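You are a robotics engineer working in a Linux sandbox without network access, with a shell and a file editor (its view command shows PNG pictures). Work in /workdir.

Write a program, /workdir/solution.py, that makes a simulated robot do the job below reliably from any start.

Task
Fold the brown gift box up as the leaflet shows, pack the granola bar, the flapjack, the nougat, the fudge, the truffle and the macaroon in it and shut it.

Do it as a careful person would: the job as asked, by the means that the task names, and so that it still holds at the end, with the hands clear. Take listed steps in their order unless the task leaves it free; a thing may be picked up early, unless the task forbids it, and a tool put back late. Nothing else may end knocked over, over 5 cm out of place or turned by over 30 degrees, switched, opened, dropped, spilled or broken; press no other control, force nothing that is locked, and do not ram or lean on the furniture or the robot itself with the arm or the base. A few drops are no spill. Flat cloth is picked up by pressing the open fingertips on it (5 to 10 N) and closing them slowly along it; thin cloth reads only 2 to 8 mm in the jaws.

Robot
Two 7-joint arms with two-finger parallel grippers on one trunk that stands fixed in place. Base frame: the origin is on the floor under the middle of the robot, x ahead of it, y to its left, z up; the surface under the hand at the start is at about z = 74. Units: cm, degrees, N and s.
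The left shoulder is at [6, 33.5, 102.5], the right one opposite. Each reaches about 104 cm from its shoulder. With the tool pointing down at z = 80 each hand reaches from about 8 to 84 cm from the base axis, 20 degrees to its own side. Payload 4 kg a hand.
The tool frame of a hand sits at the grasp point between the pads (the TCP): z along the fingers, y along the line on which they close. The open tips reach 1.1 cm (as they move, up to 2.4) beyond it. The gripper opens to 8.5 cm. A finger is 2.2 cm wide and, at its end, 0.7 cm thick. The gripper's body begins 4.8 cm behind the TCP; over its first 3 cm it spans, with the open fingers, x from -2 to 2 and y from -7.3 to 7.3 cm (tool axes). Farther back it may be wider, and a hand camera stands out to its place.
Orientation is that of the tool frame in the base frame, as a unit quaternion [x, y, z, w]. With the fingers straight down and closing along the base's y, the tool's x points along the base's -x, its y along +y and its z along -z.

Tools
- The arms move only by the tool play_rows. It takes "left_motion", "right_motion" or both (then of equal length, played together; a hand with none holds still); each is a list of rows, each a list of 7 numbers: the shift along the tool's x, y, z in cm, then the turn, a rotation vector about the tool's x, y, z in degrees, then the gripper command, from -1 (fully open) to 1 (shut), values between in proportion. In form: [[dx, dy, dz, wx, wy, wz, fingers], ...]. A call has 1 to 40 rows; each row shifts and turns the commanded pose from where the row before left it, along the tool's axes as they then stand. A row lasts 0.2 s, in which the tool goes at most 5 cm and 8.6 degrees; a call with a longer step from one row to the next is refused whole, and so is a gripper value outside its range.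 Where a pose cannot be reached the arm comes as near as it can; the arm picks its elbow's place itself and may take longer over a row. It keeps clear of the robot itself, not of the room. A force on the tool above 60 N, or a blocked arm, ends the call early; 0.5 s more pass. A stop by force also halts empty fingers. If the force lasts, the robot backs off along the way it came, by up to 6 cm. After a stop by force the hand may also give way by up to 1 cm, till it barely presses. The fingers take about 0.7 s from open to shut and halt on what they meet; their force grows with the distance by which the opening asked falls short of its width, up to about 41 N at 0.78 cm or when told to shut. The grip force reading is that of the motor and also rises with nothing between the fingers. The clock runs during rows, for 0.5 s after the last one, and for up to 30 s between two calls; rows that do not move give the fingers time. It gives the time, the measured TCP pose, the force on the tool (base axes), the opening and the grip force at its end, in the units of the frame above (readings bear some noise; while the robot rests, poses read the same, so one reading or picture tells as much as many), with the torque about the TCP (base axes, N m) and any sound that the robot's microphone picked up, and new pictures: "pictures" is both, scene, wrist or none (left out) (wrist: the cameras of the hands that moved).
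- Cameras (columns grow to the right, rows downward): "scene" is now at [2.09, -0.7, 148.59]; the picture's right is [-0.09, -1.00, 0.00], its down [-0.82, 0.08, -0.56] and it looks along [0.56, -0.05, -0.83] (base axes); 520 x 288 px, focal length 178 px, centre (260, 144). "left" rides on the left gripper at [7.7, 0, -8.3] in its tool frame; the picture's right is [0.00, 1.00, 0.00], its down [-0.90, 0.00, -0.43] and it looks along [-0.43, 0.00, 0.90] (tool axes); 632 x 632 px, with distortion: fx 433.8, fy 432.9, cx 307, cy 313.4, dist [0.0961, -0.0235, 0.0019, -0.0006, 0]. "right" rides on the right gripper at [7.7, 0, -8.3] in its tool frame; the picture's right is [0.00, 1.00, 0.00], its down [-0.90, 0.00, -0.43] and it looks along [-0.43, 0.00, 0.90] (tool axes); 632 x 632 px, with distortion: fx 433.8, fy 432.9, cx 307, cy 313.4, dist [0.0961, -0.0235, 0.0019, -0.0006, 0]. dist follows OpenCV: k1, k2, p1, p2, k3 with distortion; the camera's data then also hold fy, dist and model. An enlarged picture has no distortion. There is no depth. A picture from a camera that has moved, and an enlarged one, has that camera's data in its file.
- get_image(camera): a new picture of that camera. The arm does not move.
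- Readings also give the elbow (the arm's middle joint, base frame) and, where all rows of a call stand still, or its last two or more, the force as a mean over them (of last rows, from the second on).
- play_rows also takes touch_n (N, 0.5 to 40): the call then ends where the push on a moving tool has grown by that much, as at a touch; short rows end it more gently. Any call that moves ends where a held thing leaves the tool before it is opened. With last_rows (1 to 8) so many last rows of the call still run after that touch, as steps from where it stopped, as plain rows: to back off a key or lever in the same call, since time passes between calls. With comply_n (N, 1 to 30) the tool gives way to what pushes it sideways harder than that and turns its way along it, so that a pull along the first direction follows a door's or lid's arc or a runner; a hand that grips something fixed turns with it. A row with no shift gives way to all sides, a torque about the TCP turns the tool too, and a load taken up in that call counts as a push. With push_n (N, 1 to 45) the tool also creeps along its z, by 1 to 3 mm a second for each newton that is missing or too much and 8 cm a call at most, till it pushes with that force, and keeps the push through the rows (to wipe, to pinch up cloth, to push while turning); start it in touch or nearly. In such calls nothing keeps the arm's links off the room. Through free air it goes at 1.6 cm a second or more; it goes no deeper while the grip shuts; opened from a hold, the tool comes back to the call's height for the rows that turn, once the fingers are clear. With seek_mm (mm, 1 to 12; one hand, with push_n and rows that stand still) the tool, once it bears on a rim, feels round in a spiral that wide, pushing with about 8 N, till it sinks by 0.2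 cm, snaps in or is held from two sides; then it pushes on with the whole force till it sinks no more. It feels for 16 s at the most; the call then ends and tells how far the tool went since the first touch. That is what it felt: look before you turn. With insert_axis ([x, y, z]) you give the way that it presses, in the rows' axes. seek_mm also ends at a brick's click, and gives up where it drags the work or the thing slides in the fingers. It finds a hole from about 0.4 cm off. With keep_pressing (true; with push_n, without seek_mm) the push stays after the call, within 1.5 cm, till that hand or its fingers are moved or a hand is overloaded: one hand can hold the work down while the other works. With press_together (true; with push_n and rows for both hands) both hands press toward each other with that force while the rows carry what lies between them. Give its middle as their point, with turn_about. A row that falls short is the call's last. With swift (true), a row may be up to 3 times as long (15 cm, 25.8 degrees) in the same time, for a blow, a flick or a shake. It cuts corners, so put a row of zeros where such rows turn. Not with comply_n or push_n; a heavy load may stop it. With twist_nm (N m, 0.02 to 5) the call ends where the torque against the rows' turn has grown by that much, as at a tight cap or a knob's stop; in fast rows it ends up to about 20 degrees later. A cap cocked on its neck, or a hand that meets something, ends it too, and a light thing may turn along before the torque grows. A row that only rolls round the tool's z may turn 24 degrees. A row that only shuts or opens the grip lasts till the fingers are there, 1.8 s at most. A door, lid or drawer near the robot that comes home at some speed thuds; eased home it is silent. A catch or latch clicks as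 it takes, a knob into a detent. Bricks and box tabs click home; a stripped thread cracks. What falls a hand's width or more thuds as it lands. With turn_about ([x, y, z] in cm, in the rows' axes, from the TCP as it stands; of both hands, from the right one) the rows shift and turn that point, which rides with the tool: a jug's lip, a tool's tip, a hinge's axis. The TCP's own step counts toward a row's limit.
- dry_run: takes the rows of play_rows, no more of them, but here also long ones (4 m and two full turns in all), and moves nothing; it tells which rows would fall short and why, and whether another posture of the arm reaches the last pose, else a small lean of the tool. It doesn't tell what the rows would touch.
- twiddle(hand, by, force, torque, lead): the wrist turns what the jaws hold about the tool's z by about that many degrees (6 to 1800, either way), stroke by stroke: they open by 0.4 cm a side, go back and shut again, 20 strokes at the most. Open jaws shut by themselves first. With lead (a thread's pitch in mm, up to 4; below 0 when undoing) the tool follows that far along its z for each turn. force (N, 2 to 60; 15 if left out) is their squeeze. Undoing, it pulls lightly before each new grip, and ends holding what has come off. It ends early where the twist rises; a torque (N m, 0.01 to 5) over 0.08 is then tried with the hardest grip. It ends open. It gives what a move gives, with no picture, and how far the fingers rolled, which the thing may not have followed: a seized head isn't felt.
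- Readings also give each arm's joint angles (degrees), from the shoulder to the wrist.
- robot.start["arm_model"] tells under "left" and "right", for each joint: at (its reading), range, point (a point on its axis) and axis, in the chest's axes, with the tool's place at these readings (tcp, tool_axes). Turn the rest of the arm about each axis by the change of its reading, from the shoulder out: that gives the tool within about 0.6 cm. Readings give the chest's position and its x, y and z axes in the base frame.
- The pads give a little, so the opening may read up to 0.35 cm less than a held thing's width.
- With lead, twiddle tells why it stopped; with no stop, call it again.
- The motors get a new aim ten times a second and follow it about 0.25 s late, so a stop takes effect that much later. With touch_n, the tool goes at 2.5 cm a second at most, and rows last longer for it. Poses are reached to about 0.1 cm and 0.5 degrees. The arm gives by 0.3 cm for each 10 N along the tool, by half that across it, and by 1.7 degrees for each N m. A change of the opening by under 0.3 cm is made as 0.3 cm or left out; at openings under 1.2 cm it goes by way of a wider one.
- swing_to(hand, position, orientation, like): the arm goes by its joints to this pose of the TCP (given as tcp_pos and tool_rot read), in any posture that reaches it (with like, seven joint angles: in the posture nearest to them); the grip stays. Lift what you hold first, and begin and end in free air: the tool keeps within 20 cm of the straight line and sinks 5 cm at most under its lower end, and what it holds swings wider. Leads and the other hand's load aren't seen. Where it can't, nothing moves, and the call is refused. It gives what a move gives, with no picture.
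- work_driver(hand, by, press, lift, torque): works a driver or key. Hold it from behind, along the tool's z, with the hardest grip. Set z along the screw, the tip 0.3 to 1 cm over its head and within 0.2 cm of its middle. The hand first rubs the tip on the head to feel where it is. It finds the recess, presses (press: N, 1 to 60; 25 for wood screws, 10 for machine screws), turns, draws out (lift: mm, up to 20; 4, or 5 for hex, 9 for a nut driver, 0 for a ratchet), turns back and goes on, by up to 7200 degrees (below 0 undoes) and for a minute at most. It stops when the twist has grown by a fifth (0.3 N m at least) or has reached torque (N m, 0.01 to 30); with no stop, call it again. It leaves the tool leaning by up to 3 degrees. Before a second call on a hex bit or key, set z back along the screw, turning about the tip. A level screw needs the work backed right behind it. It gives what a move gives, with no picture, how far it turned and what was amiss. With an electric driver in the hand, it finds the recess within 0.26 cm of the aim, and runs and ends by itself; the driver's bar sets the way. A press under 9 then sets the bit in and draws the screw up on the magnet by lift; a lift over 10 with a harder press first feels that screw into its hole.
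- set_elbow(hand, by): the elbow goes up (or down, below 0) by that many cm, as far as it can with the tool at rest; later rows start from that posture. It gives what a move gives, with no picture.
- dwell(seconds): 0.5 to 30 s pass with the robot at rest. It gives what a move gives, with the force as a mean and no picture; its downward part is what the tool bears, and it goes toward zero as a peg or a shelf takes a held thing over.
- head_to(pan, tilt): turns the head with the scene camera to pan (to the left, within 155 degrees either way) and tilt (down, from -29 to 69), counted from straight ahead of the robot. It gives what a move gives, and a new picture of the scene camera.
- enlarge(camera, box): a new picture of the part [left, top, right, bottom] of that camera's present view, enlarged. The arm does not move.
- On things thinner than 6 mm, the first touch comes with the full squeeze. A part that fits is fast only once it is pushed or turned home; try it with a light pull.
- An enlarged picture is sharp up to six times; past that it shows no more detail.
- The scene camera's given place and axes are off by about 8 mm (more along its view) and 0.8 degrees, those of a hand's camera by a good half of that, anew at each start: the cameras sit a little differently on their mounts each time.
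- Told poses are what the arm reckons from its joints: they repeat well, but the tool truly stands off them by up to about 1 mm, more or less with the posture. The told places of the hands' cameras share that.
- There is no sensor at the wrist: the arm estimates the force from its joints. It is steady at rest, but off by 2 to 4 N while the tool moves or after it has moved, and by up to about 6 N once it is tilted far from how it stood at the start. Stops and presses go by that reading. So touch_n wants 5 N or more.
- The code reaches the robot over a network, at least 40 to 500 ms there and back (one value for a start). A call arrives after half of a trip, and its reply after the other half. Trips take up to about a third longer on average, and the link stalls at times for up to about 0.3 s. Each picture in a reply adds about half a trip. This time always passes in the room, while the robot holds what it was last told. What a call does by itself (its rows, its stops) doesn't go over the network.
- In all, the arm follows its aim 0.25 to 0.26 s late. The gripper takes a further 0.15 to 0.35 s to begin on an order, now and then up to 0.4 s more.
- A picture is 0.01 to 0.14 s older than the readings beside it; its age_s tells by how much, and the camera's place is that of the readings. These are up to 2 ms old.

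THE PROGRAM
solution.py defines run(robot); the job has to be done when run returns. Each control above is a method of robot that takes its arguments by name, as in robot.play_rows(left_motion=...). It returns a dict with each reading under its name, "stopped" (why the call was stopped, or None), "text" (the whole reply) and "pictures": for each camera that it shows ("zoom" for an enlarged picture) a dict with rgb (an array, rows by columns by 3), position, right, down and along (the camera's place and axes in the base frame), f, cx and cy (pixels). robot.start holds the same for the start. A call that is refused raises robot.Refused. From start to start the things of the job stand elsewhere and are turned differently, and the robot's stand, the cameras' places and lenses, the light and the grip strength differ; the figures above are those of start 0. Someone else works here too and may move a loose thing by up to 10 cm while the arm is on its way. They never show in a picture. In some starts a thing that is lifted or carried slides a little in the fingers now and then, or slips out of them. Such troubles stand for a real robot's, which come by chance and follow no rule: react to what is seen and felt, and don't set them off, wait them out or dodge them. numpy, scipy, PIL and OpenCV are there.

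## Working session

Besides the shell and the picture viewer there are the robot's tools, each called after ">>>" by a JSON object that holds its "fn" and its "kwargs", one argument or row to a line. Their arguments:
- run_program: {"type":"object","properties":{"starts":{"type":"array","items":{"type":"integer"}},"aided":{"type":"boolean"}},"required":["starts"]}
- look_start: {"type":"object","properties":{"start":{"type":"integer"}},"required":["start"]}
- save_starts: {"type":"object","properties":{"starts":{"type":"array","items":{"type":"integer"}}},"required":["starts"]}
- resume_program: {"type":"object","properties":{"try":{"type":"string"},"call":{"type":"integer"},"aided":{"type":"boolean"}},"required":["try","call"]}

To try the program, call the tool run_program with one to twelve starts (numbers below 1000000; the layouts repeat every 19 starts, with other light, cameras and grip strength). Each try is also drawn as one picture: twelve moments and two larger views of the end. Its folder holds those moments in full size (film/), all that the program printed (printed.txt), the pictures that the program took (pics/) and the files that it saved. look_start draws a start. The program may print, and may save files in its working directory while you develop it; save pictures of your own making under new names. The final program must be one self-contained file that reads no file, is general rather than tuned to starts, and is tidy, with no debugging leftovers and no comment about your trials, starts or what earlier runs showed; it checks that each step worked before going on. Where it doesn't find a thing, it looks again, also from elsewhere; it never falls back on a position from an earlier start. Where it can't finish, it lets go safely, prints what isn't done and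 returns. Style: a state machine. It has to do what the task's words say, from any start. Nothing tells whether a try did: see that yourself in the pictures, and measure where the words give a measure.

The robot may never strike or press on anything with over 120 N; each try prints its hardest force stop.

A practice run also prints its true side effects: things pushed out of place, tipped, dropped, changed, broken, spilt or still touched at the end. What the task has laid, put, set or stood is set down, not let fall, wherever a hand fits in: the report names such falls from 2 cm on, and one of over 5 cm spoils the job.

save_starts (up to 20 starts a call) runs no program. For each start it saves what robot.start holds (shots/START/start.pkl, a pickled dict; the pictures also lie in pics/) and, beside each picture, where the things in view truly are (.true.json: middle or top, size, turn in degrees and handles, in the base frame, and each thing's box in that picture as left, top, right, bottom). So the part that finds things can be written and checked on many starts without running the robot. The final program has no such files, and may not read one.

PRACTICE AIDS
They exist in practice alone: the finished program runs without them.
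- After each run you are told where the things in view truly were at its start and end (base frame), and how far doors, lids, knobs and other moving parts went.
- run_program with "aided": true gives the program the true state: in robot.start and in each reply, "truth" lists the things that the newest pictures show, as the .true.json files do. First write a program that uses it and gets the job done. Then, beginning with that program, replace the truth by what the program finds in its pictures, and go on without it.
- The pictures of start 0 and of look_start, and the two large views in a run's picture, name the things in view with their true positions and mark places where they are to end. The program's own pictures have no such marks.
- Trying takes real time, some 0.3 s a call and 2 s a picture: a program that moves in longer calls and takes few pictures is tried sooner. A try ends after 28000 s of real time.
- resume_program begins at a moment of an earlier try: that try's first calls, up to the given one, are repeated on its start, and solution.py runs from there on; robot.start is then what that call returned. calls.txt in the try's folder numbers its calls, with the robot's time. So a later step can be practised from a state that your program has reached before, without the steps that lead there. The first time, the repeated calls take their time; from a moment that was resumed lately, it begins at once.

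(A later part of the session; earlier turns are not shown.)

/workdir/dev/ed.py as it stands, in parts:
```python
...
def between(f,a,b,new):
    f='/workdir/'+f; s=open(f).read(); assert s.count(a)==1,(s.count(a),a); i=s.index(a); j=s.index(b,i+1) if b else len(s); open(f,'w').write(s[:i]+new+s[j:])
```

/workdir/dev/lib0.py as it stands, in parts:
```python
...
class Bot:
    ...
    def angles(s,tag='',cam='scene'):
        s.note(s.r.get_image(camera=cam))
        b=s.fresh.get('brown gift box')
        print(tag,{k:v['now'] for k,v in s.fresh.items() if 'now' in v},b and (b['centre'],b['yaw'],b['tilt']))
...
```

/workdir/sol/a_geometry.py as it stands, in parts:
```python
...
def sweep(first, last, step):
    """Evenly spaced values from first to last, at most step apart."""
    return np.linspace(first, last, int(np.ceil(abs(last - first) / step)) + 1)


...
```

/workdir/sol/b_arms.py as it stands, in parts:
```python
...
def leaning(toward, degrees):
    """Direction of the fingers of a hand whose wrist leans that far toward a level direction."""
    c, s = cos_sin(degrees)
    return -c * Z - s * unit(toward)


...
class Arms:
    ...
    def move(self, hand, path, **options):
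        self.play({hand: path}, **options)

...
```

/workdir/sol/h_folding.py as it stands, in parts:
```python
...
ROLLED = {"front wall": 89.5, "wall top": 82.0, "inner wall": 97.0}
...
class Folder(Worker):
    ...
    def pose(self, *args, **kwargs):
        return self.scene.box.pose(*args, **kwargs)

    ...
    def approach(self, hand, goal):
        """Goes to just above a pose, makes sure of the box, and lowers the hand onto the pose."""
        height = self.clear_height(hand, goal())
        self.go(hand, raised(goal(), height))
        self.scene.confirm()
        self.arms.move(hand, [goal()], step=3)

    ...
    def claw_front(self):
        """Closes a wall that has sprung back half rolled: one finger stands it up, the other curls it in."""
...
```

```bash
cd /workdir && cat sol/d_view.py sol/e_boxfit.py sol/f_sweets.py
```

```text
# ---------------------------------------------------------------------------------- pictures

def tones(rgb):
    """Per pixel: a redness that shadows hardly change, yellowness, and brightness, as logarithms."""
    red, green, blue = cv2.split(np.log(cv2.GaussianBlur(np.float32(rgb), (0, 0), 0.8) + 4))
    return np.dstack([red - green - 0.35 * (green - blue), green - blue, green])


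def read_at(image, pixels, outside=0.0):
    return ndimage.map_coordinates(np.float32(image), [pixels[..., 1], pixels[..., 0]], order=1, cval=outside)


class Camera:
    """What is learned about a camera: how far off its mount is, and how the table looks in it."""

    def __init__(self):
        self.mount = np.zeros(6)
        self.samples, self.table_tone = [], None

    def learn(self, tone):
        """Takes the lit table's tone from the first few pictures: it is the least red of the bright things."""
        if len(self.samples) < 4:
            self.samples.append(tone[::4, ::4].reshape(-1, 3))
            seen = np.vstack(self.samples)
            seen = seen[seen[:, 2] > np.percentile(seen[:, 2], 90) - 0.9]
            table = seen[seen[:, 0] < np.percentile(seen[:, 0], 8) + 0.05]
            self.table_tone = np.median(table[table[:, 2] > np.percentile(table[:, 2], 92) - 0.22], axis=0)


class View:
    """A picture, with its colours counted from the table's."""

    def __init__(self, picture, camera, hidden=()):
        self.picture, self.camera = picture, camera
        self.shape = picture["rgb"].shape[:2]
        self.remount(camera.mount)
        tone = tones(picture["rgb"])
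        camera.learn(tone)
        self.red, self.yellow, self.light = cv2.split(np.float32(tone - camera.table_tone))
        self.open = ~self._covered(hidden)
        self.table = self.open & (self.red < 0.06) & (self.red > -0.15) & (self.light > -1.3)
        self.card = self.open & (self.red > 0.1) & (self.red < 0.27) & (self.yellow > 0.07) & (self.light > -1.6)

    def remount(self, mount):
        axes = np.column_stack([self.picture[key] for key in ("right", "down", "along")])
        self.eye = np.array(self.picture["position"]) + axes @ mount[:3]
        self.axes = axes @ rotation(mount[3:])

    def project(self, points):
        lens = self.picture
        seen = (points - self.eye) @ self.axes
        x, y = np.moveaxis(np.clip(seen[..., :2] / np.maximum(seen[..., 2:], 1e-3), -1.6, 1.6), -1, 0)
        if lens.get("dist") is None:
            return np.stack([lens["cx"] + lens["f"] * x, lens["cy"] + lens["f"] * y], -1) - 0.5
        k1, k2, p1, p2, k3 = lens["dist"]
        r = x * x + y * y
        gain = 1 + r * (k1 + r * (k2 + r * k3))
        x, y = x * gain + 2 * p1 * x * y + p2 * (r + 2 * x * x), y * gain + p1 * (r + 2 * y * y) + 2 * p2 * x * y
        return np.stack([lens["cx"] + lens["f"] * x, lens["cy"] + lens["fy"] * y], -1)

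    def pixels_per_cm(self, points):
        return self.picture["f"] / np.maximum((points - self.eye) @ self.axes[:, 2], 1.0)

    def _covered(self, balls):
        mask = np.zeros(self.shape, np.uint8)
        for *centre, radius in balls:
            if (centre - self.eye) @ self.axes[:, 2] > 3 * radius:
                paint(mask, [self.project(centre + radius * BALL)])
        return mask > 0

    def silhouette(self, frame, solids):
        return paint(np.zeros(self.shape, np.uint8), [self.project(frame.world(solid)) for solid in solids])

    def cast(self, points):
        """Where on the table top the points appear to lie."""
        rays = points - self.eye
        return (self.eye + rays * (TABLE_HEIGHT - self.eye[2]) / rays[..., 2:])[..., :2]

    def plan(self, image, xs, ys):
        """The image laid out on the table top, with rows at xs and columns at ys."""
        return read_at(image, self.project(np.dstack(np.broadcast_arrays(xs[:, None], ys, TABLE_HEIGHT))))

    def match(self, evidence, frame, solids, reach, turns, cell):
        """The frame near a guess where the solids cover most evidence, and the share they cover."""
        size = max(np.linalg.norm(self.cast(frame.world(s)) - frame.origin[:2], axis=1).max() for s in solids)
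        half, shifts = int(1.25 * size / cell), int(reach / cell)
        steps = cell * np.arange(-half - shifts, half + shifts + 1)
        plan = self.plan(evidence, frame.origin[0] + steps, frame.origin[1] + steps)
        fits = []
        for by in turns:
            turned = frame.moved((0, 0, by))
            outlines = [(self.cast(turned.world(s)) - frame.origin[:2])[:, ::-1] / cell + half for s in solids]
            stencil = np.float32(paint(np.zeros((2 * half + 1,) * 2, np.uint8), outlines))
            _, score, _, (column, row) = cv2.minMaxLoc(cv2.matchTemplate(plan, stencil, cv2.TM_CCORR))
            fits.append((score, score / stencil.sum(), turned.moved(((row - shifts) * cell, (column - shifts) * cell, 0))))
        _, share, best = max(fits, key=lambda fit: fit[0])
        return best, share


BALL = unit([p for p in product((-1, 0, 1), repeat=3) if any(p)])


def paint(mask, point_sets):
    for points in point_sets:
        cv2.fillConvexPoly(mask, cv2.convexHull(np.int32(np.round(16 * points))), 1, shift=4)
    return mask


# ---------------------------------------------------------------------------------- finding the box

Edges = namedtuple("Edges", "panel flat normal found")


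def card_evidence(view):
    return np.float32(view.card) - view.table


def find_edges(view, frame, slabs, reach):
    """Pairs points of the box's outline with the nearest place where card gives way to table."""
    parts = []
    for index, (name, slab) in enumerate(slabs.items()):
        flat, outward, _ = RIMS[name]
        middle, ahead, out, up = (view.project(frame.world(carried(slab, flat + by)))
                                  for by in (0, 0.1 * np.cross(outward, Z), 0.1 * outward, Z * CARD / 2))
        normal = unit((ahead - middle)[:, ::-1] * (1, -1) + 1e-9)
        normal *= np.sign(np.sum(normal * (out - middle), axis=1, keepdims=True))
        flat = flat + Z * CARD / 2 * np.sign(np.sum(normal * (up - middle), axis=1, keepdims=True))
        parts.append((np.full(len(flat), index), flat, normal, frame.world(carried(slab, flat))))
    panel, flat, normal, points = map(np.concatenate, zip(*parts))
    pixels, scale = view.project(points), view.pixels_per_cm(points)[:, None]
    mask = view.silhouette(frame, solids_of(slabs))
    bare = sum(read_at(mask, pixels + normal * (2 + scale * cm), outside=1) for cm in (0, 0.25, 0.5)) < 0.1

    steps = np.arange(-reach - 0.4, reach + 0.41, 0.1)
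    line = pixels[:, None] + steps[:, None] * (scale * normal)[:, None]
    red, card, table = (read_at(image, line) for image in (view.red - 0.085, view.card, view.table))
    before, after = red[:, 3:-4], red[:, 4:-3]
    border = (before > 0) & (after <= 0) & (card[:, :-7] > 0.5) & (table[:, 7:] > 0.5)
    offsets = np.where(border, steps[3:-4] + 0.1 * before / np.maximum(before - after, 1e-6), 99.0)
    offset = offsets[np.arange(len(offsets)), np.abs(offsets).argmin(axis=1)]
    keep = bare & (offset < 99)
    return Edges(panel[keep], flat[keep], (normal / scale)[keep], (pixels + offset[:, None] * scale * normal)[keep])


def misfit(view, frame, slabs, edges):
    """How far the model's outline lies from the edges found, in cm."""
    rot, shift = (np.array(part)[edges.panel] for part in zip(*slabs.values()))
    points = frame.world(np.einsum("nij,nj->ni", rot, edges.flat) + shift)
    return np.sum(edges.normal * (view.project(points) - edges.found), axis=1)


def soften(errors, scale):
    """Errors recast so that a sum of their squares gives little weight to the large ones."""
    return np.sign(errors) * np.sqrt(np.log1p((errors / scale) ** 2))


def fit_box(view, frame, angles, loose=()):
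    """Refines the box's place, and the angles of the loose hinges, on its outline."""
    def model(p):
        return frame.moved(p[:3]), {**angles, **{name: angles[name] + by for name, by in zip(loose, p[3:])}}

    def errors(p):
        placed, bent = model(p)
        return np.r_[soften(misfit(view, placed, fold_up(bent), edges), reach / 5), p[:3] / 3, p[3:] / 4]

    p = np.zeros(3 + len(loose))
    for reach in (1.5, 0.8, 0.5):
        edges = find_edges(view, model(p)[0], fold_up(model(p)[1]), reach)
        p = least_squares(errors, p, max_nfev=8).x
    return model(p)


def find_blank(view, flat):
    """The flat blank anywhere within reach, or None."""
    solids = solids_of(fold_up(flat))
    fits = [view.match(card_evidence(view), Frame(45, 0, 0, side), solids, 35, sweep(-90, 90, 3), 0.5) for side in (1, -1)]
    frame, share = max(fits, key=lambda fit: fit[1])
    return fit_box(view, frame, flat)[0] if share > 0.75 else None


def calibrate(views, frame, flat):
    """Fits the blank's place and the cameras' mounts to all views. Gives the place and the worst misfit."""
    cameras = list(dict.fromkeys(view.camera for view in views))
    slabs = fold_up(flat)

    def misfits(p):
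        for camera, mount in zip(cameras, p[3:].reshape(-1, 6)):
            camera.mount = mount.copy()
        for view in views:
            view.remount(view.camera.mount)
        return [misfit(view, frame.moved(p[:3]), slabs, found) for view, found in zip(views, edges)]

    guesses = [view.match(card_evidence(view), frame, solids_of(slabs), 4, [0], 0.25)[0] for view in views]
    edges = [find_edges(view, fit_box(view, guess, flat)[0], slabs, 0.8) for view, guess in zip(views, guesses)]
    p = np.zeros(3 + 6 * len(cameras))
    for scale in (0.5, 0.1, 0.06):
        p = least_squares(lambda q: np.r_[soften(np.concatenate(misfits(q)), scale), q[3:] / 0.25], p, max_nfev=12).x
        misfits(p)
        edges = [find_edges(view, frame.moved(p[:3]), slabs, 0.8) for view in views]
    return frame.moved(p[:3]), max(np.percentile(np.abs(m), 75) if len(m) > 20 else np.inf for m in misfits(p))


def in_sight(eye, slabs, points):
    """Which of the points, given like the eye in the box frame, no panel hides."""
    seen = np.ones(len(points), bool)
    for name, slab in slabs.items():
        start, end = (eye - slab.shift) @ slab.rot, (points - slab.shift) @ slab.rot
        share = (CARD / 2 - start[2]) / (end[:, 2] - start[2] + 1e-9)
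        hits = (start + share[:, None] * (end - start))[:, :2]
        corners = PANELS[name].corners[:, :2]
        seen &= ~((0 < share) & (share < 1) & np.all((corners.min(axis=0) < hits) & (hits < corners.max(axis=0)), axis=1))
    return seen


def branch(name):
    """A panel and all panels that hang on it."""
    return [name] + [part for child, panel in PANELS.items() if panel.parent == name for part in branch(child)]


def flutes(view, frame, slabs, names):
    """How well the panels' cut edges lie on dark, rippled lines, as which corrugated card shows."""
    eye = frame.local(view.eye)
    parts = []
    for name in names:
        flat, outward, cut = RIMS[name]
        slab = slabs[name]
        parts.append((carried(slab, flat[cut]), outward[cut] @ slab.rot.T, np.cross(outward[cut], Z) @ slab.rot.T))
    points, outward, tangent = map(np.concatenate, zip(*parts))
    shown = (np.sum(outward * unit(eye - points), axis=1) > 0.3) & in_sight(eye, slabs, points + 0.1 * outward)
    points, tangent = frame.world(points[shown]), tangent[shown] @ frame.axes.T
    across = 0.32 * unit(np.cross(tangent, points - view.eye))
    line = points + sweep(-0.4, 0.4, 0.1)[:, None, None] * tangent
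    left, middle, right = (read_at(view.light, view.project(line + side * across)) for side in (-1, 0, 1))
    depth = np.minimum(left.mean(axis=0), right.mean(axis=0)) - middle.mean(axis=0)
    ripple = middle.std(axis=0) - np.maximum(left.std(axis=0), right.std(axis=0))
    return np.sum(np.sqrt(np.clip(depth, 0, 0.4) * np.clip(ripple, 0, 0.1)) * read_at(view.open, view.project(points)))


def measure_hinge(view, frame, angles, name, low, high):
    """The angle of one hinge that agrees best with the picture; among equals, the nearest to the present."""
    evidence = card_evidence(view) / view.pixels_per_cm(frame.origin) ** 2
    moving = branch(name)

    def score(angle):
        slabs = fold_up({**angles, name: angle})
        area = np.vdot(evidence, view.silhouette(frame, solids_of(slabs)))
        return area + 5 * flutes(view, frame, slabs, moving) - 0.01 * abs(angle - angles[name])

    return max(sweep(low, high, 1.5), key=score)


def missing_card(view, frame, angles):
    """The area in which the picture shows table where the model has card, in square cm."""
    scale = view.pixels_per_cm(frame.origin)
    inner = cv2.distanceTransform(view.silhouette(frame, solids_of(fold_up(angles))), cv2.DIST_L2, 3) > 0.5 * scale
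    return ndimage.binary_opening(inner & view.table, iterations=max(1, round(0.3 * scale))).sum() / scale ** 2


# ---------------------------------------------------------------------------------- the sweets
# A sweet's own x axis runs across its width. Its slot is x, y and that axis's turn in the box frame.
# The two bars go in first, since the fingers that set them down need the room of the other slots.

Sweet = namedtuple("Sweet", "size cupped shade slot")
SWEETS = {
    "granola bar": Sweet((2.8, 6.2, 1.7), False, "banded", (-3.4, -0.2, 90)),
    "nougat": Sweet((2.4, 5.0, 2.0), False, "pale", (3.6, -0.3, 90)),
    "flapjack": Sweet((3.6, 4.6, 1.8), False, "golden", (2.9, 4.1, 0)),
    "fudge": Sweet((3.2, 3.2, 2.0), False, "dark", (-2.95, 4.3, 0)),
    "truffle": Sweet((3.5, 3.5, 2.2), True, "dark", (-2.95, -4.3, 0)),
    "macaroon": Sweet((3.5, 3.5, 2.2), True, "pale", (2.95, -4.3, 0)),
}


def body_of(sweet):
    """Points whose hull is the sweet as it lies."""
    if sweet.cupped:
        rings = ((0.38, 0), (0.5, 0.65), (0.33, 0.93), (0.1, 1))
        return np.array([r * heading(angle) + z * Z for angle in range(0, 360, 20) for r, z in rings]) * sweet.size
    grid = np.array(list(product(sweep(-0.5, 0.5, 0.17), sweep(-0.5, 0.5, 0.13), (-0.5, 0.5))))
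    return grid * np.subtract(sweet.size, 0.12) + Z * sweet.size[2] / 2


def like_turns(sweet):
    """The turns after which a sweet looks the same."""
    return range(0, 360, 30 if sweet.cupped else 90 if sweet.size[0] == sweet.size[1] else 180)


def shade_mask(view, shade):
    red, yellow, light = view.red, view.yellow, view.light
    golden = (red > 0.08) & (red < 0.27) & (yellow > 0.2)
    return {"golden": golden,
            "banded": golden | (red < -0.15),
            "dark": (red > 0.21) & (light < -0.5),
            "pale": (red > 0.055) & (red < 0.18) & (yellow < 0.25) & (light > -1.2)}[shade]


def grown(mask, pixels):
    return cv2.distanceTransform(np.uint8(mask == 0), cv2.DIST_L2, 3) <= pixels


def fit_sweet(view, sweet, things, guess, reach):
    """Where near a guess the sweet fits a mask of things best, and how well, up to 1."""
    scale, body = view.pixels_per_cm(guess.origin), [body_of(sweet)]
    tinted = cv2.GaussianBlur(np.float32(shade_mask(view, sweet.shade) & things), (0, 0), 0.2 * scale) > 0.5
    own = ~grown(~grown(things & grown(tinted, 0.35 * scale), 0.3 * scale), 0.3 * scale)
    evidence = np.where(own, 1.0, np.where(view.open, -1.0, 0.0))
    coarse, fine = ([0], [0]) if sweet.cupped else (range(-90, 90, 9), sweep(-12, 12, 1.5))
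    place, _ = view.match(evidence, guess, body, reach, coarse, 0.15)
    place, _ = view.match(cv2.GaussianBlur(evidence, (0, 0), 0.1 * scale), place, body, 0.5, fine, 0.05)

    inside = view.silhouette(place, body) > 0
    area = max(inside.sum(), 0.8 * np.prod(sweet.size[:2]) * scale ** 2)
    if (np.sum(inside & (view.red < -0.15)) > 0.15 * area) != (sweet.shade == "banded"):
        return place, 0.0
    return place, (evidence[inside].sum() - np.sum(own & ~inside & grown(inside, scale))) / area


def name_sweets(view, names, things, guess, reach):
    """Those of the sweets that show near a guess, each as (score, name, place); a thing is what fits it best."""
    fits = [(score, name, place) for name in names
            for place, score in [fit_sweet(view, SWEETS[name], things, guess, reach)] if score > 0.6]
    return [(score, name, place) for score, name, place in fits
            if not any(better > score and np.linalg.norm(other.origin - place.origin) < 2 for better, _, other in fits)]
```

```bash
cd /workdir && cat sol/g_eyes.py; cat dev/mk; cat dev/x1.py; ls dev; cat dev/pr; cat dev/mv
```

```text
# ---------------------------------------------------------------------------------- keeping track

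class Scene:
    """What is known about the table, the box and the things round it, and the looks that keep it up."""

    CELL = 0.3
    XS, YS = np.arange(15, 95, CELL), np.arange(-65, 65, CELL)

    def __init__(self, robot, arms):
        self.robot, self.arms = robot, arms
        self.cameras = {name: Camera() for name in ("scene", *HANDS)}
        for hand in HANDS:
            self.cameras[hand].learn(tones(robot.start["pictures"][hand]["rgb"]))
        self.head = self.box = self.near_edge = self.right_edge = None
        self.angles = dict.fromkeys(PANELS, 0.0)
        self.clutter, self.leaflet = [], np.zeros((0, 3))
        self.sweets, self.packed = {}, {}

    def turn_head(self, pan):
        self.head = View(self.robot.head_to(pan=pan, tilt=56)["pictures"]["scene"], Camera())

    def zoom(self, points, margin):
        """An enlarged picture from the head that holds the points, with a margin round them."""
        lens = self.head
        lens.remount(self.cameras["scene"].mount)
        pixels = lens.project((np.reshape(points, (-1, 1, 3)) + margin * BALL).reshape(-1, 3))
        full = np.array(lens.shape[::-1])
        half = np.clip(np.ptp(pixels, axis=0), full / 6, full) / 2
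        middle = np.clip((pixels.min(axis=0) + pixels.max(axis=0)) / 2, half, full - half)
        reply = self.robot.enlarge(camera="scene", box=[round(v) for v in (*(middle - half), *(middle + half))])
        arms = np.vstack([self.arms.balls(hand) for hand in HANDS]) + (0, 0, 0, 0.6)
        return View(reply["pictures"]["zoom"], self.cameras["scene"], arms)

    def hand_view(self, hand):
        fingers = hand_balls(self.arms.measured(hand))[:8]
        return View(self.robot.get_image(camera=hand)["pictures"][hand], self.cameras[hand], fingers)

    def overview(self):
        return self.zoom(TABLE.world([(18, -42, 0), (18, 48, 0), (92, 0, 0)]), 0)

    def box_points(self, names=PANELS):
        """Points on the panels and round their rims, in the box frame."""
        slabs = fold_up(self.angles)
        rims = [carried(slabs[name], RIMS[name][0]) for name in names]
        return np.vstack(rims + [rim[::2] * share + rim.mean(axis=0) * (1 - share) for rim in rims for share in (0.3, 0.65)])

    def find_box(self):
        for pan in (0, 25, -25):
            self.turn_head(pan)
            self.cameras["scene"] = Camera()
            self.box = find_blank(self.overview(), self.angles)
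            if self.box:
                return
        raise Setback("the flat box is not in sight")

    def survey(self, hinges=()):
        """With the hands out of the way: finds the box, measures these hinges and maps the table."""
        wide = self.overview()
        for reach, turns in ((20, sweep(-45, 45, 3)), (1.2, sweep(-3, 3, 1.5))):
            self.box, _ = wide.match(card_evidence(wide), self.box, solids_of(fold_up(self.angles)), reach, turns, 0.4)
        view = self.zoom(self.box.world(self.box_points()), 3)
        self._refit(view)
        for name in hinges:
            self.measure(name)
        if any(self.angles.values()) and missing_card(view, self.box, self.angles) > 4:
            for name in [name for name in PANELS if name != "base" and "ear" not in name.split()] * 2:
                self.angles[name] = measure_hinge(wide, self.box, self.angles, name, 0, 105)
        self._refit(view)
        self._map_table(wide)

    def measure(self, name):
        """Reads a hinge's angle off a close view of where its panels can be."""
        reach = []
        for angle in (0, 45, 90):
            slabs = fold_up({**self.angles, name: angle})
            reach += solids_of({part: slabs[part] for part in branch(name)})
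        view = self.zoom(self.box.world(np.vstack(reach)), 1)
        low = -30 if name.endswith(" ear") else 0
        self.angles[name] = measure_hinge(view, self.box, self.angles, name, low, 105)

    def confirm(self, tolerance=0.9):
        """With a hand about to touch: brings the box's place up to date, unless it has been moved."""
        before = self.box
        points = self.box_points()
        view = self.zoom(before.world(points), 2)
        self._refit(view)
        shift = np.linalg.norm(self.box.world(points) - before.world(points), axis=1).mean()
        if shift > tolerance or missing_card(view, self.box, self.angles) > 8:
            raise Setback("the box has moved")

    def unpacked(self):
        return [name for name in SWEETS if name not in self.packed]

    def bodies(self, but):
        """Points on all other sweets whose places are known."""
        places = {**self.sweets, **{name: self.box.at(*spot) for name, spot in self.packed.items()}}
        return [place.world(body_of(SWEETS[name])) for name, place in places.items() if name != but]

    def find_sweets(self, names):
        """Takes a close look at each small thing on the table. Gives the middles of those it cannot name."""
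        fits, unnamed, view = [], [], None
        for lump in self.clutter:
            middle = lump.mean(axis=0)
            if view is None or read_at(np.ones(view.shape), view.project(middle + 5 * BALL)).min() < 0.5:
                view = self.zoom(lump, 4)
            found = name_sweets(view, names, self.things_in(view), Frame(*middle[:2]), np.ptp(lump, axis=0).max() / 2)
            fits += found
            unnamed += [] if found else [middle]
        self.sweets = {name: place for _, name, place in sorted(fits, key=lambda fit: fit[0])}
        return unnamed

    def find_stray(self, view, name, near):
        """Looks for a sweet among the small things in a hand's view that are not accounted for."""
        scale = view.pixels_per_cm(near)
        known = view.silhouette(TABLE, [TABLE.local(body) for body in self.bodies(name)])
        things = self.things_in(view) & ~grown(known, 0.4 * scale)
        labels, _ = ndimage.label(~grown(~things, 0.3 * scale))
        large = (np.bincount(labels.ravel())[labels] > 60 * scale ** 2) & (labels > 0)
        place, score = fit_sweet(view, SWEETS[name], things & ~grown(large, scale), Frame(*near[:2]), 13)
        if score > 0.4:
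            self.sweets[name] = place

    def check_packed(self, view):
        """Brings the places of the packed sweets up to date. Gives the names of those that do not show."""
        things, missing = self.things_in(view), []
        for name, spot in self.packed.items():
            place, score = fit_sweet(view, SWEETS[name], things, self.box.at(*spot), 1.5)
            trace(f"   check {name} {score:.2f}", self.box.spot_of(place) - spot) if score < 0.6 else 0
            if score > 0.5:
                self.packed[name] = self.box.spot_of(place)
            elif score < 0.1:
                missing.append(name)
        return missing

    def box_in(self, view, margin):
        outline = view.silhouette(self.box, solids_of(fold_up(self.angles)))
        return grown(outline, margin * view.pixels_per_cm(self.box.origin))

    def things_in(self, view, margin=0.4):
        """The pixels that show neither the table nor, up to a margin round the box, its card."""
        box = self.box_in(view, margin)
        red, warmth = (cv2.blur(image, (3, 3)) for image in (view.red, view.yellow + 0.3 * view.light))
        card = box & view.card
        if card.any():
            box &= (red < 0.28) & (red > np.median(red[card]) - 0.035) & (warmth < np.median(warmth[card]) + 0.1)
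        return view.open & ~view.table & ~box

    def _refit(self, view):
        loose = [name for name in ("base", "back wall", "lid", "flap", "far side", "far wing", "front wall")
                 if self.angles[name]]
        self.box, self.angles = fit_box(view, self.box, self.angles, loose)

    def _map_table(self, view):
        """Finds the table's edges, the foot of what stands on it, and the small things that lie on it."""
        xs, ys = self.XS, self.YS
        free = view.plan(view.table, xs, ys) > 0.5
        self.near_edge = xs[np.argmax(free[:, np.abs(ys) < 40].mean(axis=1) > 0.15)] + 0.7
        self.right_edge = ys[np.argmax(free[(xs > 35) & (xs < 75)].mean(axis=0) > 0.15)]

        taken = view.plan(self.things_in(view, 2.5) & ~self.box_in(view, 0.6), xs, ys) > 0.5
        taken &= (xs[:, None] > self.near_edge + 0.5) & (ys > self.right_edge + 1.5)
        large = cv2.morphologyEx(np.uint8(ndimage.binary_fill_holes(taken)), cv2.MORPH_OPEN, np.ones((5, 61))) > 0
        foot = [(xs[np.argmax(column)], y, 0) for y, column in zip(ys[::3], large.T[::3]) if column.any()]
        self.leaflet = TABLE.world([point + height * (Z + 0.45 * X) for point in foot for height in range(0, 28, 2)]
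                                   or np.zeros((0, 3)))
        small = ndimage.binary_opening(taken & ~ndimage.binary_dilation(large, iterations=2), iterations=2)
        labels, count = ndimage.label(ndimage.binary_closing(small, iterations=2))
        cells = [np.nonzero(labels == label) for label in range(1, count + 1)]
        self.clutter = [TABLE.world(np.c_[xs[i], ys[j], 0 * i]) for i, j in cells if len(i) * self.CELL ** 2 > 4]


#!/usr/bin/env python3
# mk            -> sol + spy ; mk final -> sol only ; mk RUNDIR CALL STATE [extra.py] -> resumable ; mk extra.py
import sys,glob,pickle,py_compile,os
os.chdir('/workdir'); a=sys.argv[1:]
s=''.join(open(f).read() for f in sorted(glob.glob('sol/*.py')))
if a!=['final']:
    s+=open('dev/spy.py').read()
    if a and not a[0].endswith('.py'):
        s+='RESUME='+repr(pickle.dumps((pickle.load(open(f'runs/{a[0]}/snap.pkl','rb'))[int(a[1])],a[2])))+'\n'; a=a[3:]
    for f in a: s+=open(f).read()
open('solution.py','w').write(s); py_compile.compile('solution.py',doraise=True)
def prepare():
    def stop(self,*a): raise SystemExit
    Folder.lift_back_wall=stop; Job.TRIES=2; Job.better_place=lambda *a:None
aid.py
core.py
e1.py
e10.py
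e11.py
e12.py
e13.py
e14.py
e15.py
e16.py
e17.py
e2.py
e3.py
e4.py
e5.py
e6.py
e7.py
e8.py
e9.py
ed.py
kin.py
lib0.py
mk
mont
mv
off.py
pr
spy.py
t1.py
util.py
x1.py
x2.py
#!/usr/bin/env python3
# pr [run number] [starts...]: one line per attempt
import sys,glob,re,os
a=sys.argv[1:]; n=a[0] if a and a[0]!='.' else sorted(os.listdir('/workdir/runs'))[-1].split('_')[0]
for d in sorted(glob.glob(f'/workdir/runs/{n}_*')):
    if a[1:] and d.split('start')[1] not in a[1:]: continue
    s=open(d+'/log.txt').read()
    s=re.sub(r'(#\d+ t=.*)\n   see',r'\1 ->',s); s=re.sub(r' +',' ',s).replace('[ ','[').replace(' ]',']').replace(' | things 6','').replace('room for ','@')
    s=re.sub(r' err \[(\S+) (\S+) (\S+)\]',lambda m:m[0] if max(abs(float(m[1])),abs(float(m[2])),abs(float(m[3]))/3)>.22 else '',s)
    s=re.sub(r'#\d+ t=','',s)
    print('==',d.split('/')[-1]); print('\n'.join(l[:170] for l in s.splitlines()))
#!/usr/bin/env python3
# mv [rundir|start] from to [hand]  : compact moves
import sys,glob,re,os
a=sys.argv[1:]; last=sorted(os.listdir('/workdir/runs'))[-1]
d=a[0] if '_' in a[0] else (last if a[0]=='.' else last.split('_')[0]+'_start'+a[0])
lo,hi=int(a[1]),int(a[2]); hand=a[3] if len(a)>3 else None
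for l in open(f'/workdir/runs/{d}/moves.txt'):
    m=re.match(r'\s*(?:confirm )?(\d+)',l)
    if not m or not lo<=int(m[1])<=hi: continue
    if hand: l=re.sub(r' [%s] \[[^]]*\] lag \[[^]]*\] F \[[^]]*\] \S+ \S+'%('r' if hand=='l' else 'l'),'',l)
    l=re.sub(r'\s+',' ',l).replace('[ ','[').replace(' ]',']').replace('. ',' ').replace('.]',']').replace(' lag ',' d').replace(' F ',' F')
    l=re.sub(r' [fn]be=\S+','',l) if len(a)<5 else l
    print(l[:230])
```

```bash
cd /workdir && cat dev/spy.py && cat dev/ed.py && dev/pr 047 && dev/mv 047_start17 150 175 r | head -40
```

```text
# ---- development aid
import json, time, pickle, traceback
np.set_printoptions(precision=2,suppress=True,linewidth=200)
_log=open('log.txt','w'); _calls=open('moves.txt','w')
def trace(*a): _print(*a,file=_log,flush=True)
_print=print
def print(*a): trace('  PRINT',*a)
PIV={'right side':(8.65,0),'left side':(-8.65,0),'front wall':(0,-8.15),'back wall':(0,8.15)}
FLATP={'lid':((0,12.95),(0,20.63)),'lid flap':((0,28.26),(0,30.23)),'inner wall':((0,-13.65),(0,-16.02)),'wall top':((0,-12.95),(0,-13.33)),'right lid wing':((8.2,20.63),(10.05,20.92)),'left lid wing':((-8.2,20.63),(-10.05,20.92)),
 'right front ear':((11.12,-7.84),(11.06,-10.76)),'left front ear':((-11.12,-7.84),(-11.06,-10.76)),'right back ear':((11.12,7.8),(11.04,10.51)),'left back ear':((-11.12,7.8),(-11.04,10.51))}
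def true_frame(fresh):
    k=fresh.get('inside'); A=[];W=[]
    if k: A=[(0,0.16)]; W=[k['top'][:2]]
    k=k or fresh['brown gift box']
    for n,v in fresh.items():
        if n in PIV: A.append(PIV[n]); W.append(v['pivot'][:2])
        if n in FLATP and v['centre'][2]<74.5 and v['pivot'][2]<74.5: A+=FLATP[n]; W+=[v['pivot'][:2],v['centre'][:2]]
    A=np.array(A)@[1,1j]; W=np.array(W)@[1,1j]
    r=((W-W.mean())*np.conj(A-A.mean())).sum()+33*np.exp(1j*np.radians(k['yaw'])); r/=abs(r); c=W.mean()-r*A.mean(); yaw=np.degrees(np.angle(r))
    return Frame(c.real,c.imag,yaw,1) if abs(yaw)<90 else Frame(c.real,c.imag,wrap(yaw+180),-1)

KNOWN=('time_s','left_','right_','chest','head pan','left joints allow','right joints allow','stops so far','hardest press','picture','truth')
def short(n): return ''.join(w[0] for w in n.split())+('g' if 'wing' in n else '')
class Spy:
    def __init__(s,robot):
        s._r=robot; s.start=robot.start; s.Refused=robot.Refused; s.fresh={}; s.n=0; s.t=0; s.rec=[]; s._note(robot.start)
    def _note(s,r):
        t=r.get('truth'); s.t=r.get('time_s',s.t)
        if t: s.fresh={k['name'].replace('brown gift box ',''):k for k in (t['things'] if isinstance(t,dict) else t)}
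    def __getattr__(s,name):
        def f(**k):
            r=getattr(s._r,name)(**k); s.n+=1; s._note(r)
            for p in (r.get('pictures') or {}).values(): p['n']=s.n
            if name in('play_rows','dwell','swing_to','set_elbow'):
                for l in r['text'].split('\n'):
                    if not l.startswith(KNOWN) and 'left the tool' not in l and not (name=='swing_to' and 'leant' not in l and 'stop' not in l): trace('   TEXT',s.n,l[:200])
                b=JOB.scene.box or TABLE
                who='/'.join(f.name for f in traceback.extract_stack()[-7:-1] if f.name not in('play','move','wait','f','<lambda>','attempt','run','g'))
                out=[]
                for h in HANDS:
                    p=Pose(np.array(r[h+'_tcp_pos']),Rotation.from_quat(r[h+'_tool_rot']).as_matrix(),r[h+'_opening'])
                    if tip_of(p)[2]<97: out+=[h[0],b.local(tip_of(p)).round(1),'lag',(p.pos-JOB.arms.aim[h].pos)@b.axes,'F',(np.array(r[h+'_wrist_force'])@b.axes).round(),r[h+'_opening'],round(r[h+'_finger_force'])]
                _print(s.n,round(s.t),who,*out,'E',round(r['right_elbow'][1]),s.ang() if not s.sweet else s.sw(s.sweet,b),'j7',[round(r[h+'_joint angles'][6]) for h in HANDS],'STOP' if r['stopped'] else '',file=_calls,flush=True)
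            return r
        return f
    def true_angles(s):
        k=s.fresh.get('inside') or s.fresh.get('brown gift box')
        if not k: return {}
        m=dict(zip(('right','left')[::1 if abs(k['yaw'])<90 else -1],('far','near')))
        return {' '.join(m.get(w,w) for w in n.replace('lid wing','wing').replace('lid flap','flap').split()):v['now'] for n,v in s.fresh.items() if 'now' in v}
    def ang(s): return ' '.join(f'{short(n)}={v:.0f}' for n,v in sorted(s.true_angles().items()) if abs(v)>1.5)
    def cmp(s):
        sc=JOB.scene; ta=s.true_angles(); err=''
        if 'inside' in s.fresh or 'brown gift box' in s.fresh: err=sc.box.place-true_frame(s.fresh).place
        return f'{sc.box.place.round(1)} err {err} '+' '.join(f'{short(n)}={v:.0f}'+(f'/{ta[n]:.0f}' if n in ta else '') for n,v in sc.angles.items() if (n in ta and abs(v-ta[n])>2.5) or abs(v-s.last.get(n,0))>2.5)
    last={}; sweet=None
    def sw(s,n,b):
        k=s.fresh.get(n)
        return f"S{b.local(k['centre']).round(1)} {wrap(k['yaw']-b.yaw):.0f} t{k['tilt']}" if k else 'S?'
def wrap_method(cls,name,after=None,before=None):
    old=getattr(cls,name)
    def g(self,*a,**k):
        if before: before(self,*a,**k)
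        try: return old(self,*a,**k)
        finally:
            if after: after(self,*a,**k)
    setattr(cls,name,g)
def _view(self,picture,camera,hidden=()):
    if picture['f']<200: return
    sc=JOB.scene; name=f'v{SPY.n:03d}'
    cv2.imwrite(name+'.png',np.asarray(picture['rgb'])[...,::-1])
    SPY.rec.append(dict(n=SPY.n,who=[f.name for f in traceback.extract_stack()[-9:-2] if f.name!='g'],pic={k:v for k,v in picture.items() if k!='rgb'},mount=camera.mount,tone=camera.table_tone,hidden=hidden,box=sc.box and (*sc.box.place,sc.box.side),angles=dict(sc.angles),truth=SPY.fresh,true_angles=SPY.true_angles(),hands={h:tuple(JOB.arms.measured(h)) for h in HANDS}))
def snapshot():
    sc=JOB.scene
    pickle.dump(SPY.rec,open('views.pkl','wb'))
    SNAP[SPY.n]=dict(box=(*sc.box.place,sc.box.side),angles=dict(sc.angles),cams={k:(c.mount,c.table_tone) for k,c in sc.cameras.items()},packed=dict(sc.packed),finished=dict(JOB.finished),clicks=JOB.arms.clicks)
    pickle.dump(SNAP,open('snap.pkl','wb'))
SNAP={}
def _surveyed(self,*a,**k):
    trace('   see',SPY.n,SPY.cmp(),'| things',len(self.clutter)); SPY.last=dict(self.angles); snapshot()
def _before(self,state):
    trace(f'#{SPY.n} t={SPY.t:.0f} {state.name}'); SPY.sweet=state.name if state.name in SWEETS else None
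def _after(self,state):
    if SPY.sweet: trace('   now',SPY.sw(SPY.sweet,JOB.scene.box))
def _confirmed(self,*a,**k):
    _print('   confirm',SPY.n,SPY.cmp(),file=_calls,flush=True)
wrap_method(View,'__init__',_view); wrap_method(Scene,'survey',_surveyed); wrap_method(Scene,'confirm',_confirmed)
wrap_method(Job,'attempt',before=_before,after=_after)
RESUME=None
def prepare(): pass
def run(robot):
    global SPY,JOB
    SPY=Spy(robot)
    if RESUME: SPY.start=dict(SPY.start,pictures={h:dict(rgb=np.full((8,8,3),100)) for h in HANDS})
    JOB=Job(SPY)
    if RESUME:
        snap,first=pickle.loads(RESUME)
        def begin():
            sc=JOB.scene; sc.head=View(SPY.get_image(camera='scene')['pictures']['scene'],Camera()); sc.box=Frame(*snap['box']); sc.angles=snap['angles']
            for k,(m,t) in snap['cams'].items(): sc.cameras[k].mount=m; sc.cameras[k].table_tone=t; sc.cameras[k].samples=[0]*9
            sc.packed=snap.get('packed',{}); JOB.finished.update(snap['finished']); JOB.arms.clicks=snap['clicks']; JOB.equip()
            for h in HANDS: JOB.arms.swing_home(h)
            sc.survey()
        JOB.begin=begin; old=JOB.states
        def states():
            st=old(); return st[[s.name for s in st].index(first):]
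        JOB.states=states
    prepare()
    try: JOB.run()
    except SystemExit: pass
    except BaseException: trace(traceback.format_exc()[-1500:])
    pickle.dump(SPY.rec,open('views.pkl','wb')); trace('END',SPY.n,round(SPY.t),SPY.ang())
def sub(f,old,new):
    f='/workdir/'+f; s=open(f).read(); assert s.count(old)==1,(s.count(old),old[:60]); open(f,'w').write(s.replace(old,new))
def between(f,a,b,new):
    f='/workdir/'+f; s=open(f).read(); assert s.count(a)==1,(s.count(a),a); i=s.index(a); j=s.index(b,i+1) if b else len(s); open(f,'w').write(s[:i]+new+s[j:])
== 047_start17
 see 5 [52.2 -1.4 -2.9] fw=49/53 wt=38/28 iw=62/45 fs=87 ffe=86/87 fbe=87 ns=86 nfe=88/90 nbe=88
337 front wall -> 24 [52.2 -2.4 -3.4] fw=50/53 wt=38/33 iw=63/69
371 front wall -> 44 [52.4 -2.5 -3.9] fw=50/53 wt=38/33 iw=64/71
 PRINT Not done: front wall, tabs, back crease, back wall, lid laid back, far wing, near wing, flap, lid up, granola bar, nougat, flapjack, fudge, truffle, macaroon, cont
END 44 410 ffe=87 fw=53 iw=71 nfe=89 wt=33
```

```bash
cd /workdir && dev/mv 047_start17 5 24 r x | head -40
```

```text
6 341 roll_front/hold/approach/go E -23 fbe=86 fs=86 iw=45 nbe=88 nfe=90 ns=88 j7 [45, 16] 
 confirm 7 [52.2 -1.4 -3] err [-0.11 0.1 -0.31] iw=62/45 
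8 343 roll_front/hold/approach E -23 fbe=86 ffe=87 fs=86 nbe=88 nfe=90 ns=88 j7 [53, 16] 
9 344 roll_front/hold E -23 fbe=86 ffe=87 fs=86 nbe=88 nfe=90 ns=88 j7 [52, 16] 
10 346 roll_front/hold E -23 fbe=86 ffe=87 fs=86 nbe=88 nfe=90 ns=88 j7 [54, 16] 
11 348 roll_front/claw_front/approach/go r [0.1 -10.3 9.4] d[0.06 0.02 0] F[-1 1 -1] 8.28 0 E -23 fbe=86 ffe=87 fw=52 iw=45 nbe=88 nfe=90 wt=28 j7 [54, 53] 
 confirm 12 [52.3 -1.4 -3.1] err [-0.14 0.11 -0.25] fw=50/52 wt=38/28 iw=62/45 
13 350 roll_front/claw_front/approach r [0.1 -10.4 6.4] d[0.06 -0.01 -0.06] F[-0 2 0] 8.28 0 E -23 fbe=86 ffe=87 fw=52 iw=45 nbe=88 nfe=90 wt=28 j7 [55, 57] 
14 353 roll_front/claw_front r [0.1 -5.6 6.2] d[0.05 -0.09 -0.02] F[1 -2 -3] 7.63 2 E -21 fbe=86 ffe=89 fw=85 iw=45 nbe=88 nfe=90 wt=28 j7 [54, 51] 
15 358 roll_front/claw_front r [0.1 -7 2.5] d[0.06 0.04 0.1] F[0 1 2] 3.08 2 E -6 fbe=86 ffe=91 fw=89 iw=89 nbe=88 nfe=90 wt=52 j7 [55, 4] 
16 362 roll_front/claw_front r [0.1 -8 2.3] d[0.06 -0.16 0.11] F[-2 -1 4] 0.92 13 E -6 fbe=86 ffe=90 fw=90 iw=120 nbe=88 nfe=90 wt=59 j7 [55, 6] 
17 366 roll_front/claw_front r [0.3 -8 1.4] d[0.26 -0.17 0.81] F[-2 -4 17] 0.92 13 E -6 fbe=86 ffe=90 fw=90 iw=119 nbe=88 nfe=90 wt=61 j7 [55, 6] 
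18 368 roll_front/claw_front r [0 -7.8 1.4] d[0.01 0.1 -0.09] F[-2 3 -1] 3.79 1 E -6 fbe=86 ffe=89 fw=88 iw=105 nbe=88 nfe=90 wt=50 j7 [55, 6] 
19 371 withdraw/go_home E -21 ffe=87 fw=53 iw=69 nfe=89 wt=33 j7 [15, 20] 
```

```bash
cd /workdir && python3 - <<'E'
exec(open('dev/ed.py').read())
between('sol/h_folding.py','    def claw_front(self):','    def latch_front','''    def claw_front(self):
        """Closes a wall that has sprung back half rolled: one finger stands it up, the other curls it
        in, and the second hand presses on its top."""
        def jaws(outer, inner):
            outer, inner = (np.array([4, -y, z]) for y, z in (outer, inner))
            return self.pose((outer + inner) / 2, np.linalg.norm(inner - outer), X, np.cross(inner - outer, X))

        def thumb(*points):
            return [self.pose(point, along=leaning(Y, 45)) for point in points]

        arms, front, back = self.arms, self.front, self.back
        self.approach(front, lambda: jaws((13.5, 3.8), (7.2, 9.2)))
        arms.move(front, [jaws((8.5, 3.8), (2.6, 8.6))], step=0.5)
        curl = ((3.8, 3.9, 7.4), (3.6, 3.8, 6.2), (3.3, 3.8, 5), (3, 4.1, 4), (2.7, 4.7, 3.1), (2.4, 5.5, 2.4))
        arms.move(front, [jaws((8.5, height), inner) for height, *inner in curl], step=0.25, rest=4)
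        arms.move(front, [jaws((8.4, 2), (y, 2)) for y in sweep(5.5, 7, 0.4)] + [jaws((8.25, 1), (7.4, 1))], rest=8)
        arms.move(back, thumb((0, 5, 8), (-4.5, 2, 8), (-4.5, -8.1, 7)), step=2)
        arms.move(back, thumb((-4.5, -8.1, 4.2)), step=0.25, rest=8)
        if arms.clicks:
            self.scene.angles.update(ROLLED)
        arms.move(back, thumb((-4.5, -8.1, 8), (-4.5, 4, 8)), step=2)
        arms.move(front, [jaws((9.7, 1.5), (6, 1.5))], rest=4)

''')
E
dev/mk 042_start17 150 "front wall" dev/x1.py
```

```text
(no output)
```

>>> {"fn": "resume_program", "kwargs": {
  "try": "042_start17",
  "call": 150,
  "aided": true
}}

```text
start 17: the program ran to its end; ended at 396 s after 36 calls; force stops 0; side effects: none; picture: runs/048_start17/film.png
truly, at the start (base frame, cm): brown gift box middle [60.1, 1.0, 74.1], turned -17.0 degrees; granola bar middle [80.0, -17.1, 74.8], turned -2.0 degrees; brown gift box inside top [60.1, 1.1, 74.3], turned -17.0 degrees; flapjack middle [79.6, -1.5, 74.9], turned 173.0 degrees; nougat middle [71.1, -25.1, 75.0], turned -90.0 degrees; fudge middle [78.9, -10.0, 75.0], turned -110.0 degrees; truffle middle [60.3, -26.7, 75.1], turned 48.0 degrees; macaroon middle [69.4, -31.8, 75.1], turned 90.0 degrees; brown gift box left back ear middle [52.5, 14.2, 74.1], turned to 0.0 degrees (shut 90.0, open 0.0); brown gift box left lid wing middle [56.4, 23.9, 74.1], turned to 0.0 degrees (shut 90.0, open 0.0); brown gift box left side middle [49.4, 4.1, 74.1], turned to 0.0 degrees (shut 90.0, open 0.0); brown gift box back wall middle [63.1, 11.1, 74.1], turned to -0.0 degrees (shut 90.0, open 0.0); brown gift box lid middle [65.9, 20.8, 74.1], turned to 0.0 degrees (shut 90.0, open 0.0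); brown gift box left front ear middle [46.4, -6.2, 74.1], turned to -0.0 degrees (shut 90.0, open 0.0); brown gift box lid flap middle [68.7, 30.0, 74.1], turned to 0.0 degrees (shut 90.0, open 0.0); brown gift box right back ear middle [73.6, 7.9, 74.1], turned to 0.0 degrees (shut 90.0, open 0.0)
truly, at the end (base frame, cm): brown gift box middle [40.9, -29.0, 74.2], turned -1.0 degrees; granola bar middle [80.0, -17.1, 74.8], turned -2.0 degrees; brown gift box inside top [40.9, -28.8, 74.3], turned -1.0 degrees; flapjack middle [79.6, -1.5, 74.9], turned 173.0 degrees; nougat middle [71.1, -25.1, 75.0], turned -90.0 degrees; fudge middle [78.9, -10.0, 75.0], turned -110.0 degrees; truffle middle [60.3, -26.7, 75.1], turned 48.0 degrees; macaroon middle [69.4, -31.8, 75.1], turned 90.0 degrees; brown gift box inner wall middle [40.8, -38.3, 79.7], turned to 72.7 degrees (shut 90.0, open 0.0); brown gift box right side middle [49.7, -29.1, 76.6], turned to 86.1 degrees (shut 90.0, open 0.0); brown gift box wall top middle [40.8, -40.3, 78.2], turned to 26.1 degrees (shut 90.0, open 0.0); brown gift box right front ear middle [46.7, -37.0, 76.7], turned to 86.6 degrees (shut 90.0, open 0.0); brown gift box right back ear middle [47.1, -21.0, 76.7], turned to 85.2 degrees (shut 90.0, open 0.0); brown gift box front wall middle [40.8, -38.7, 76.0], turned to 50.7 degrees (shut 90.0, open 0.0); brown gift box left front ear middle [35.0, -36.8, 76.7], turned to 88.5 degrees (shut 90.0, open 0.0); brown gift box left side middle [32.1, -28.9, 76.6], turned to 87.9 degrees (shut 90.0, open 0.0)
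truly, parts that move: brown gift box left back ear turns from 90 (shut) to 0 (open) degrees: 0 at the start, 0 to 88.2 on the way, 86.8 at the end; brown gift box left lid wing turns from 90 (shut) to 0 (open) degrees: 0 at the start, 0 to 0 on the way, 0 at the end; brown gift box left side turns from 90 (shut) to 0 (open) degrees: 0 at the start, 0 to 89.4 on the way, 87.9 at the end; brown gift box back wall turns from 90 (shut) to 0 (open) degrees: -0 at the start, -0 to -0 on the way, 0 at the end; brown gift box lid turns from 90 (shut) to 0 (open) degrees: 0 at the start, 0 to 100.8 on the way, 46.4 at the end; brown gift box left front ear turns from 90 (shut) to 0 (open) degrees: -0 at the start, -0 to 90.1 on the way, 88.5 at the end; brown gift box lid flap turns from 90 (shut) to 0 (open) degrees: 0 at the start, 0 to 1.1 on the way, 1.1 at the end; brown gift box right back ear turns from 90 (shut) to 0 (open) degrees: 0 at the start, 0 to 86.5 on the way, 85.2 at the end
```

```bash
cd /workdir && dev/pr 048 && dev/mv 048_start17 14 36 b x | cut -c1-220 | head -30
```

```text
== 048_start17
 see 5 [52.2 -1.4 -2.9] fw=49/53 wt=38/28 iw=62/45 fs=87 ffe=86/87 fbe=87 ns=86 nfe=88/90 nbe=88
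337 front wall -> 27 [51.5 -21. 0.8] err [9.38 2.23 0.06] fw=10/91 wt=38/58 iw=2/121 fs=86/89 ffe=86/90 ns=86/89 | things 7
380 front wall
 PRINT front wall: the box has moved
 see 36 [33.5 -30.1 -38.8] err [-7.41 -1.09 -38.1] fw=0/51 wt=38/26 iw=2/73 f=10 fs=42/86 fwg=103 ns=0/88 nwg=4 | things 8
 PRINT Not done: front wall, tabs, back crease, back wall, lid laid back, far wing, near wing, flap, lid up, granola bar, nougat, flapjack, fudge, truffle, macaroon, cont
END 36 393 fbe=85 ffe=87 fs=86 fw=51 iw=73 nfe=88 ns=88 wt=26
14 353 roll_front/claw_front r [4.1 -5.6 6.2] d[0.06 -0.01 0.01] F[1 -2 -2] 7.63 1 E -21 fbe=86 ffe=89 fs=86 fw=87 iw=45 nbe=88 wt=28 j7 [55, 46] 
15 358 roll_front/claw_front r [4 -7 2.6] d[0.02 0.04 0.16] F[-1 1 2] 3.04 2 E -6 fbe=86 ffe=91 fs=86 fw=89 iw=89 nbe=88 wt=52 j7 [55, 4] 
16 362 roll_front/claw_front r [4 -7.8 0.9] d[0.01 0.06 -0.1] F[1 0 -1] 1.15 4 E -6 fbe=86 ffe=90 fs=88 fw=90 iw=120 nbe=88 wt=56 j7 [55, 5] STOP 
17 364 roll_front/claw_front r [4 -7.7 0.9] d[-0.01 0.13 -0.07] F[2 1 -2] 1.0 4 E -6 fbe=86 ffe=90 fs=88 fw=90 iw=120 nbe=88 wt=58 j7 [55, 5] 
18 367 roll_front/claw_front r [4 -7.8 1] d[-0.02 0.06 -0.01] F[-0 1 -0] 1.0 4 E -6 ffe=90 fs=88 fw=90 iw=120 nbe=88 nfe=90 ns=88 wt=59 j7 [43, 5] 
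19 372 roll_front/claw_front r [4 -7.8 0.9] d[-0.01 0.04 -0.06] F[1 1 -1] 0.92 2 E -6 ffe=90 fs=88 fw=90 iw=118 nbe=88 nfe=90 ns=88 wt=61 j7 [48, 5] 
20 375 roll_front/claw_front r [4 -7.8 1] d[-0.02 0.06 -0.01] F[-2 2 -2] 0.96 3 E -6 ffe=90 fs=88 fw=90 iw=118 nbe=88 nfe=90 ns=88 wt=61 j7 [50, 5] 
21 376 roll_front/claw_front r [4 -7.7 1.5] d[-0.03 0.09 0.03] F[1 3 0] 3.76 1 E -6 ffe=89 fs=88 fw=87 iw=100 nbe=88 nfe=89 ns=88 wt=47 j7 [50, 5] 
22 380 withdraw/go_home E -21 fbe=86 ffe=90 fs=89 fw=90 iw=122 nfe=90 ns=89 wt=53 j7 [14, 20] 
28 387 roll_front/hold/approach/go E -22 ffe=87 fw=55 iw=99 l=101 nfe=87 wt=22 j7 [28, 20] 
 confirm 29 [49.7 -17.5 2.1] err [7.6 12.29 12.37] fw=12/55 wt=38/22 iw=2/99 l=0/101 fs=86/89 
30 390 withdraw/go_home E -22 ffe=87 fs=86 iw=73 l=46 wt=26 j7 [15, 20] STOP 
31 393 withdraw/go_home E -22 fbe=85 ffe=87 fs=86 fw=51 iw=73 nbe=87 ns=88 wt=26 j7 [14, 20] 
```

```bash
cd /workdir && dev/mv 048_start17 17 21 l x | cut -c1-220 | head -30
```

```text
17 364 roll_front/claw_front l [0.1 4.9 0.7] d[0.15 -0.1 1.58] F[-3 1 28] 0.0 20 E -6 fbe=86 ffe=90 fs=88 fw=90 iw=120 nbe=88 wt=58 j7 [55, 5] 
18 367 roll_front/claw_front l [-4.5 -8.1 6.9] d[-0 -0.04 -0.07] F[2 -1 -0] 0.0 20 E -6 ffe=90 fs=88 fw=90 iw=120 nbe=88 nfe=90 ns=88 wt=59 j7 [43, 5] 
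19 372 roll_front/claw_front l [-4.4 -8.5 5.4] d[0.1 -0.33 1.21] F[0 -4 18] 0.0 20 E -6 ffe=90 fs=88 fw=90 iw=118 nbe=88 nfe=90 ns=88 wt=61 j7 [48, 5] 
20 375 roll_front/claw_front l [-4.5 3.9 8.1] d[-0 -0.08 0.09] F[2 -2 -1] 0.0 20 E -6 ffe=90 fs=88 fw=90 iw=118 nbe=88 nfe=90 ns=88 wt=61 j7 [50, 5] 
21 376 roll_front/claw_front l [-4.5 3.9 8] d[-0.01 -0.11 0.05] F[2 -2 -1] 0.0 20 E -6 ffe=89 fs=88 fw=87 iw=100 nbe=88 nfe=89 ns=88 wt=47 j7 [50, 5] 
```

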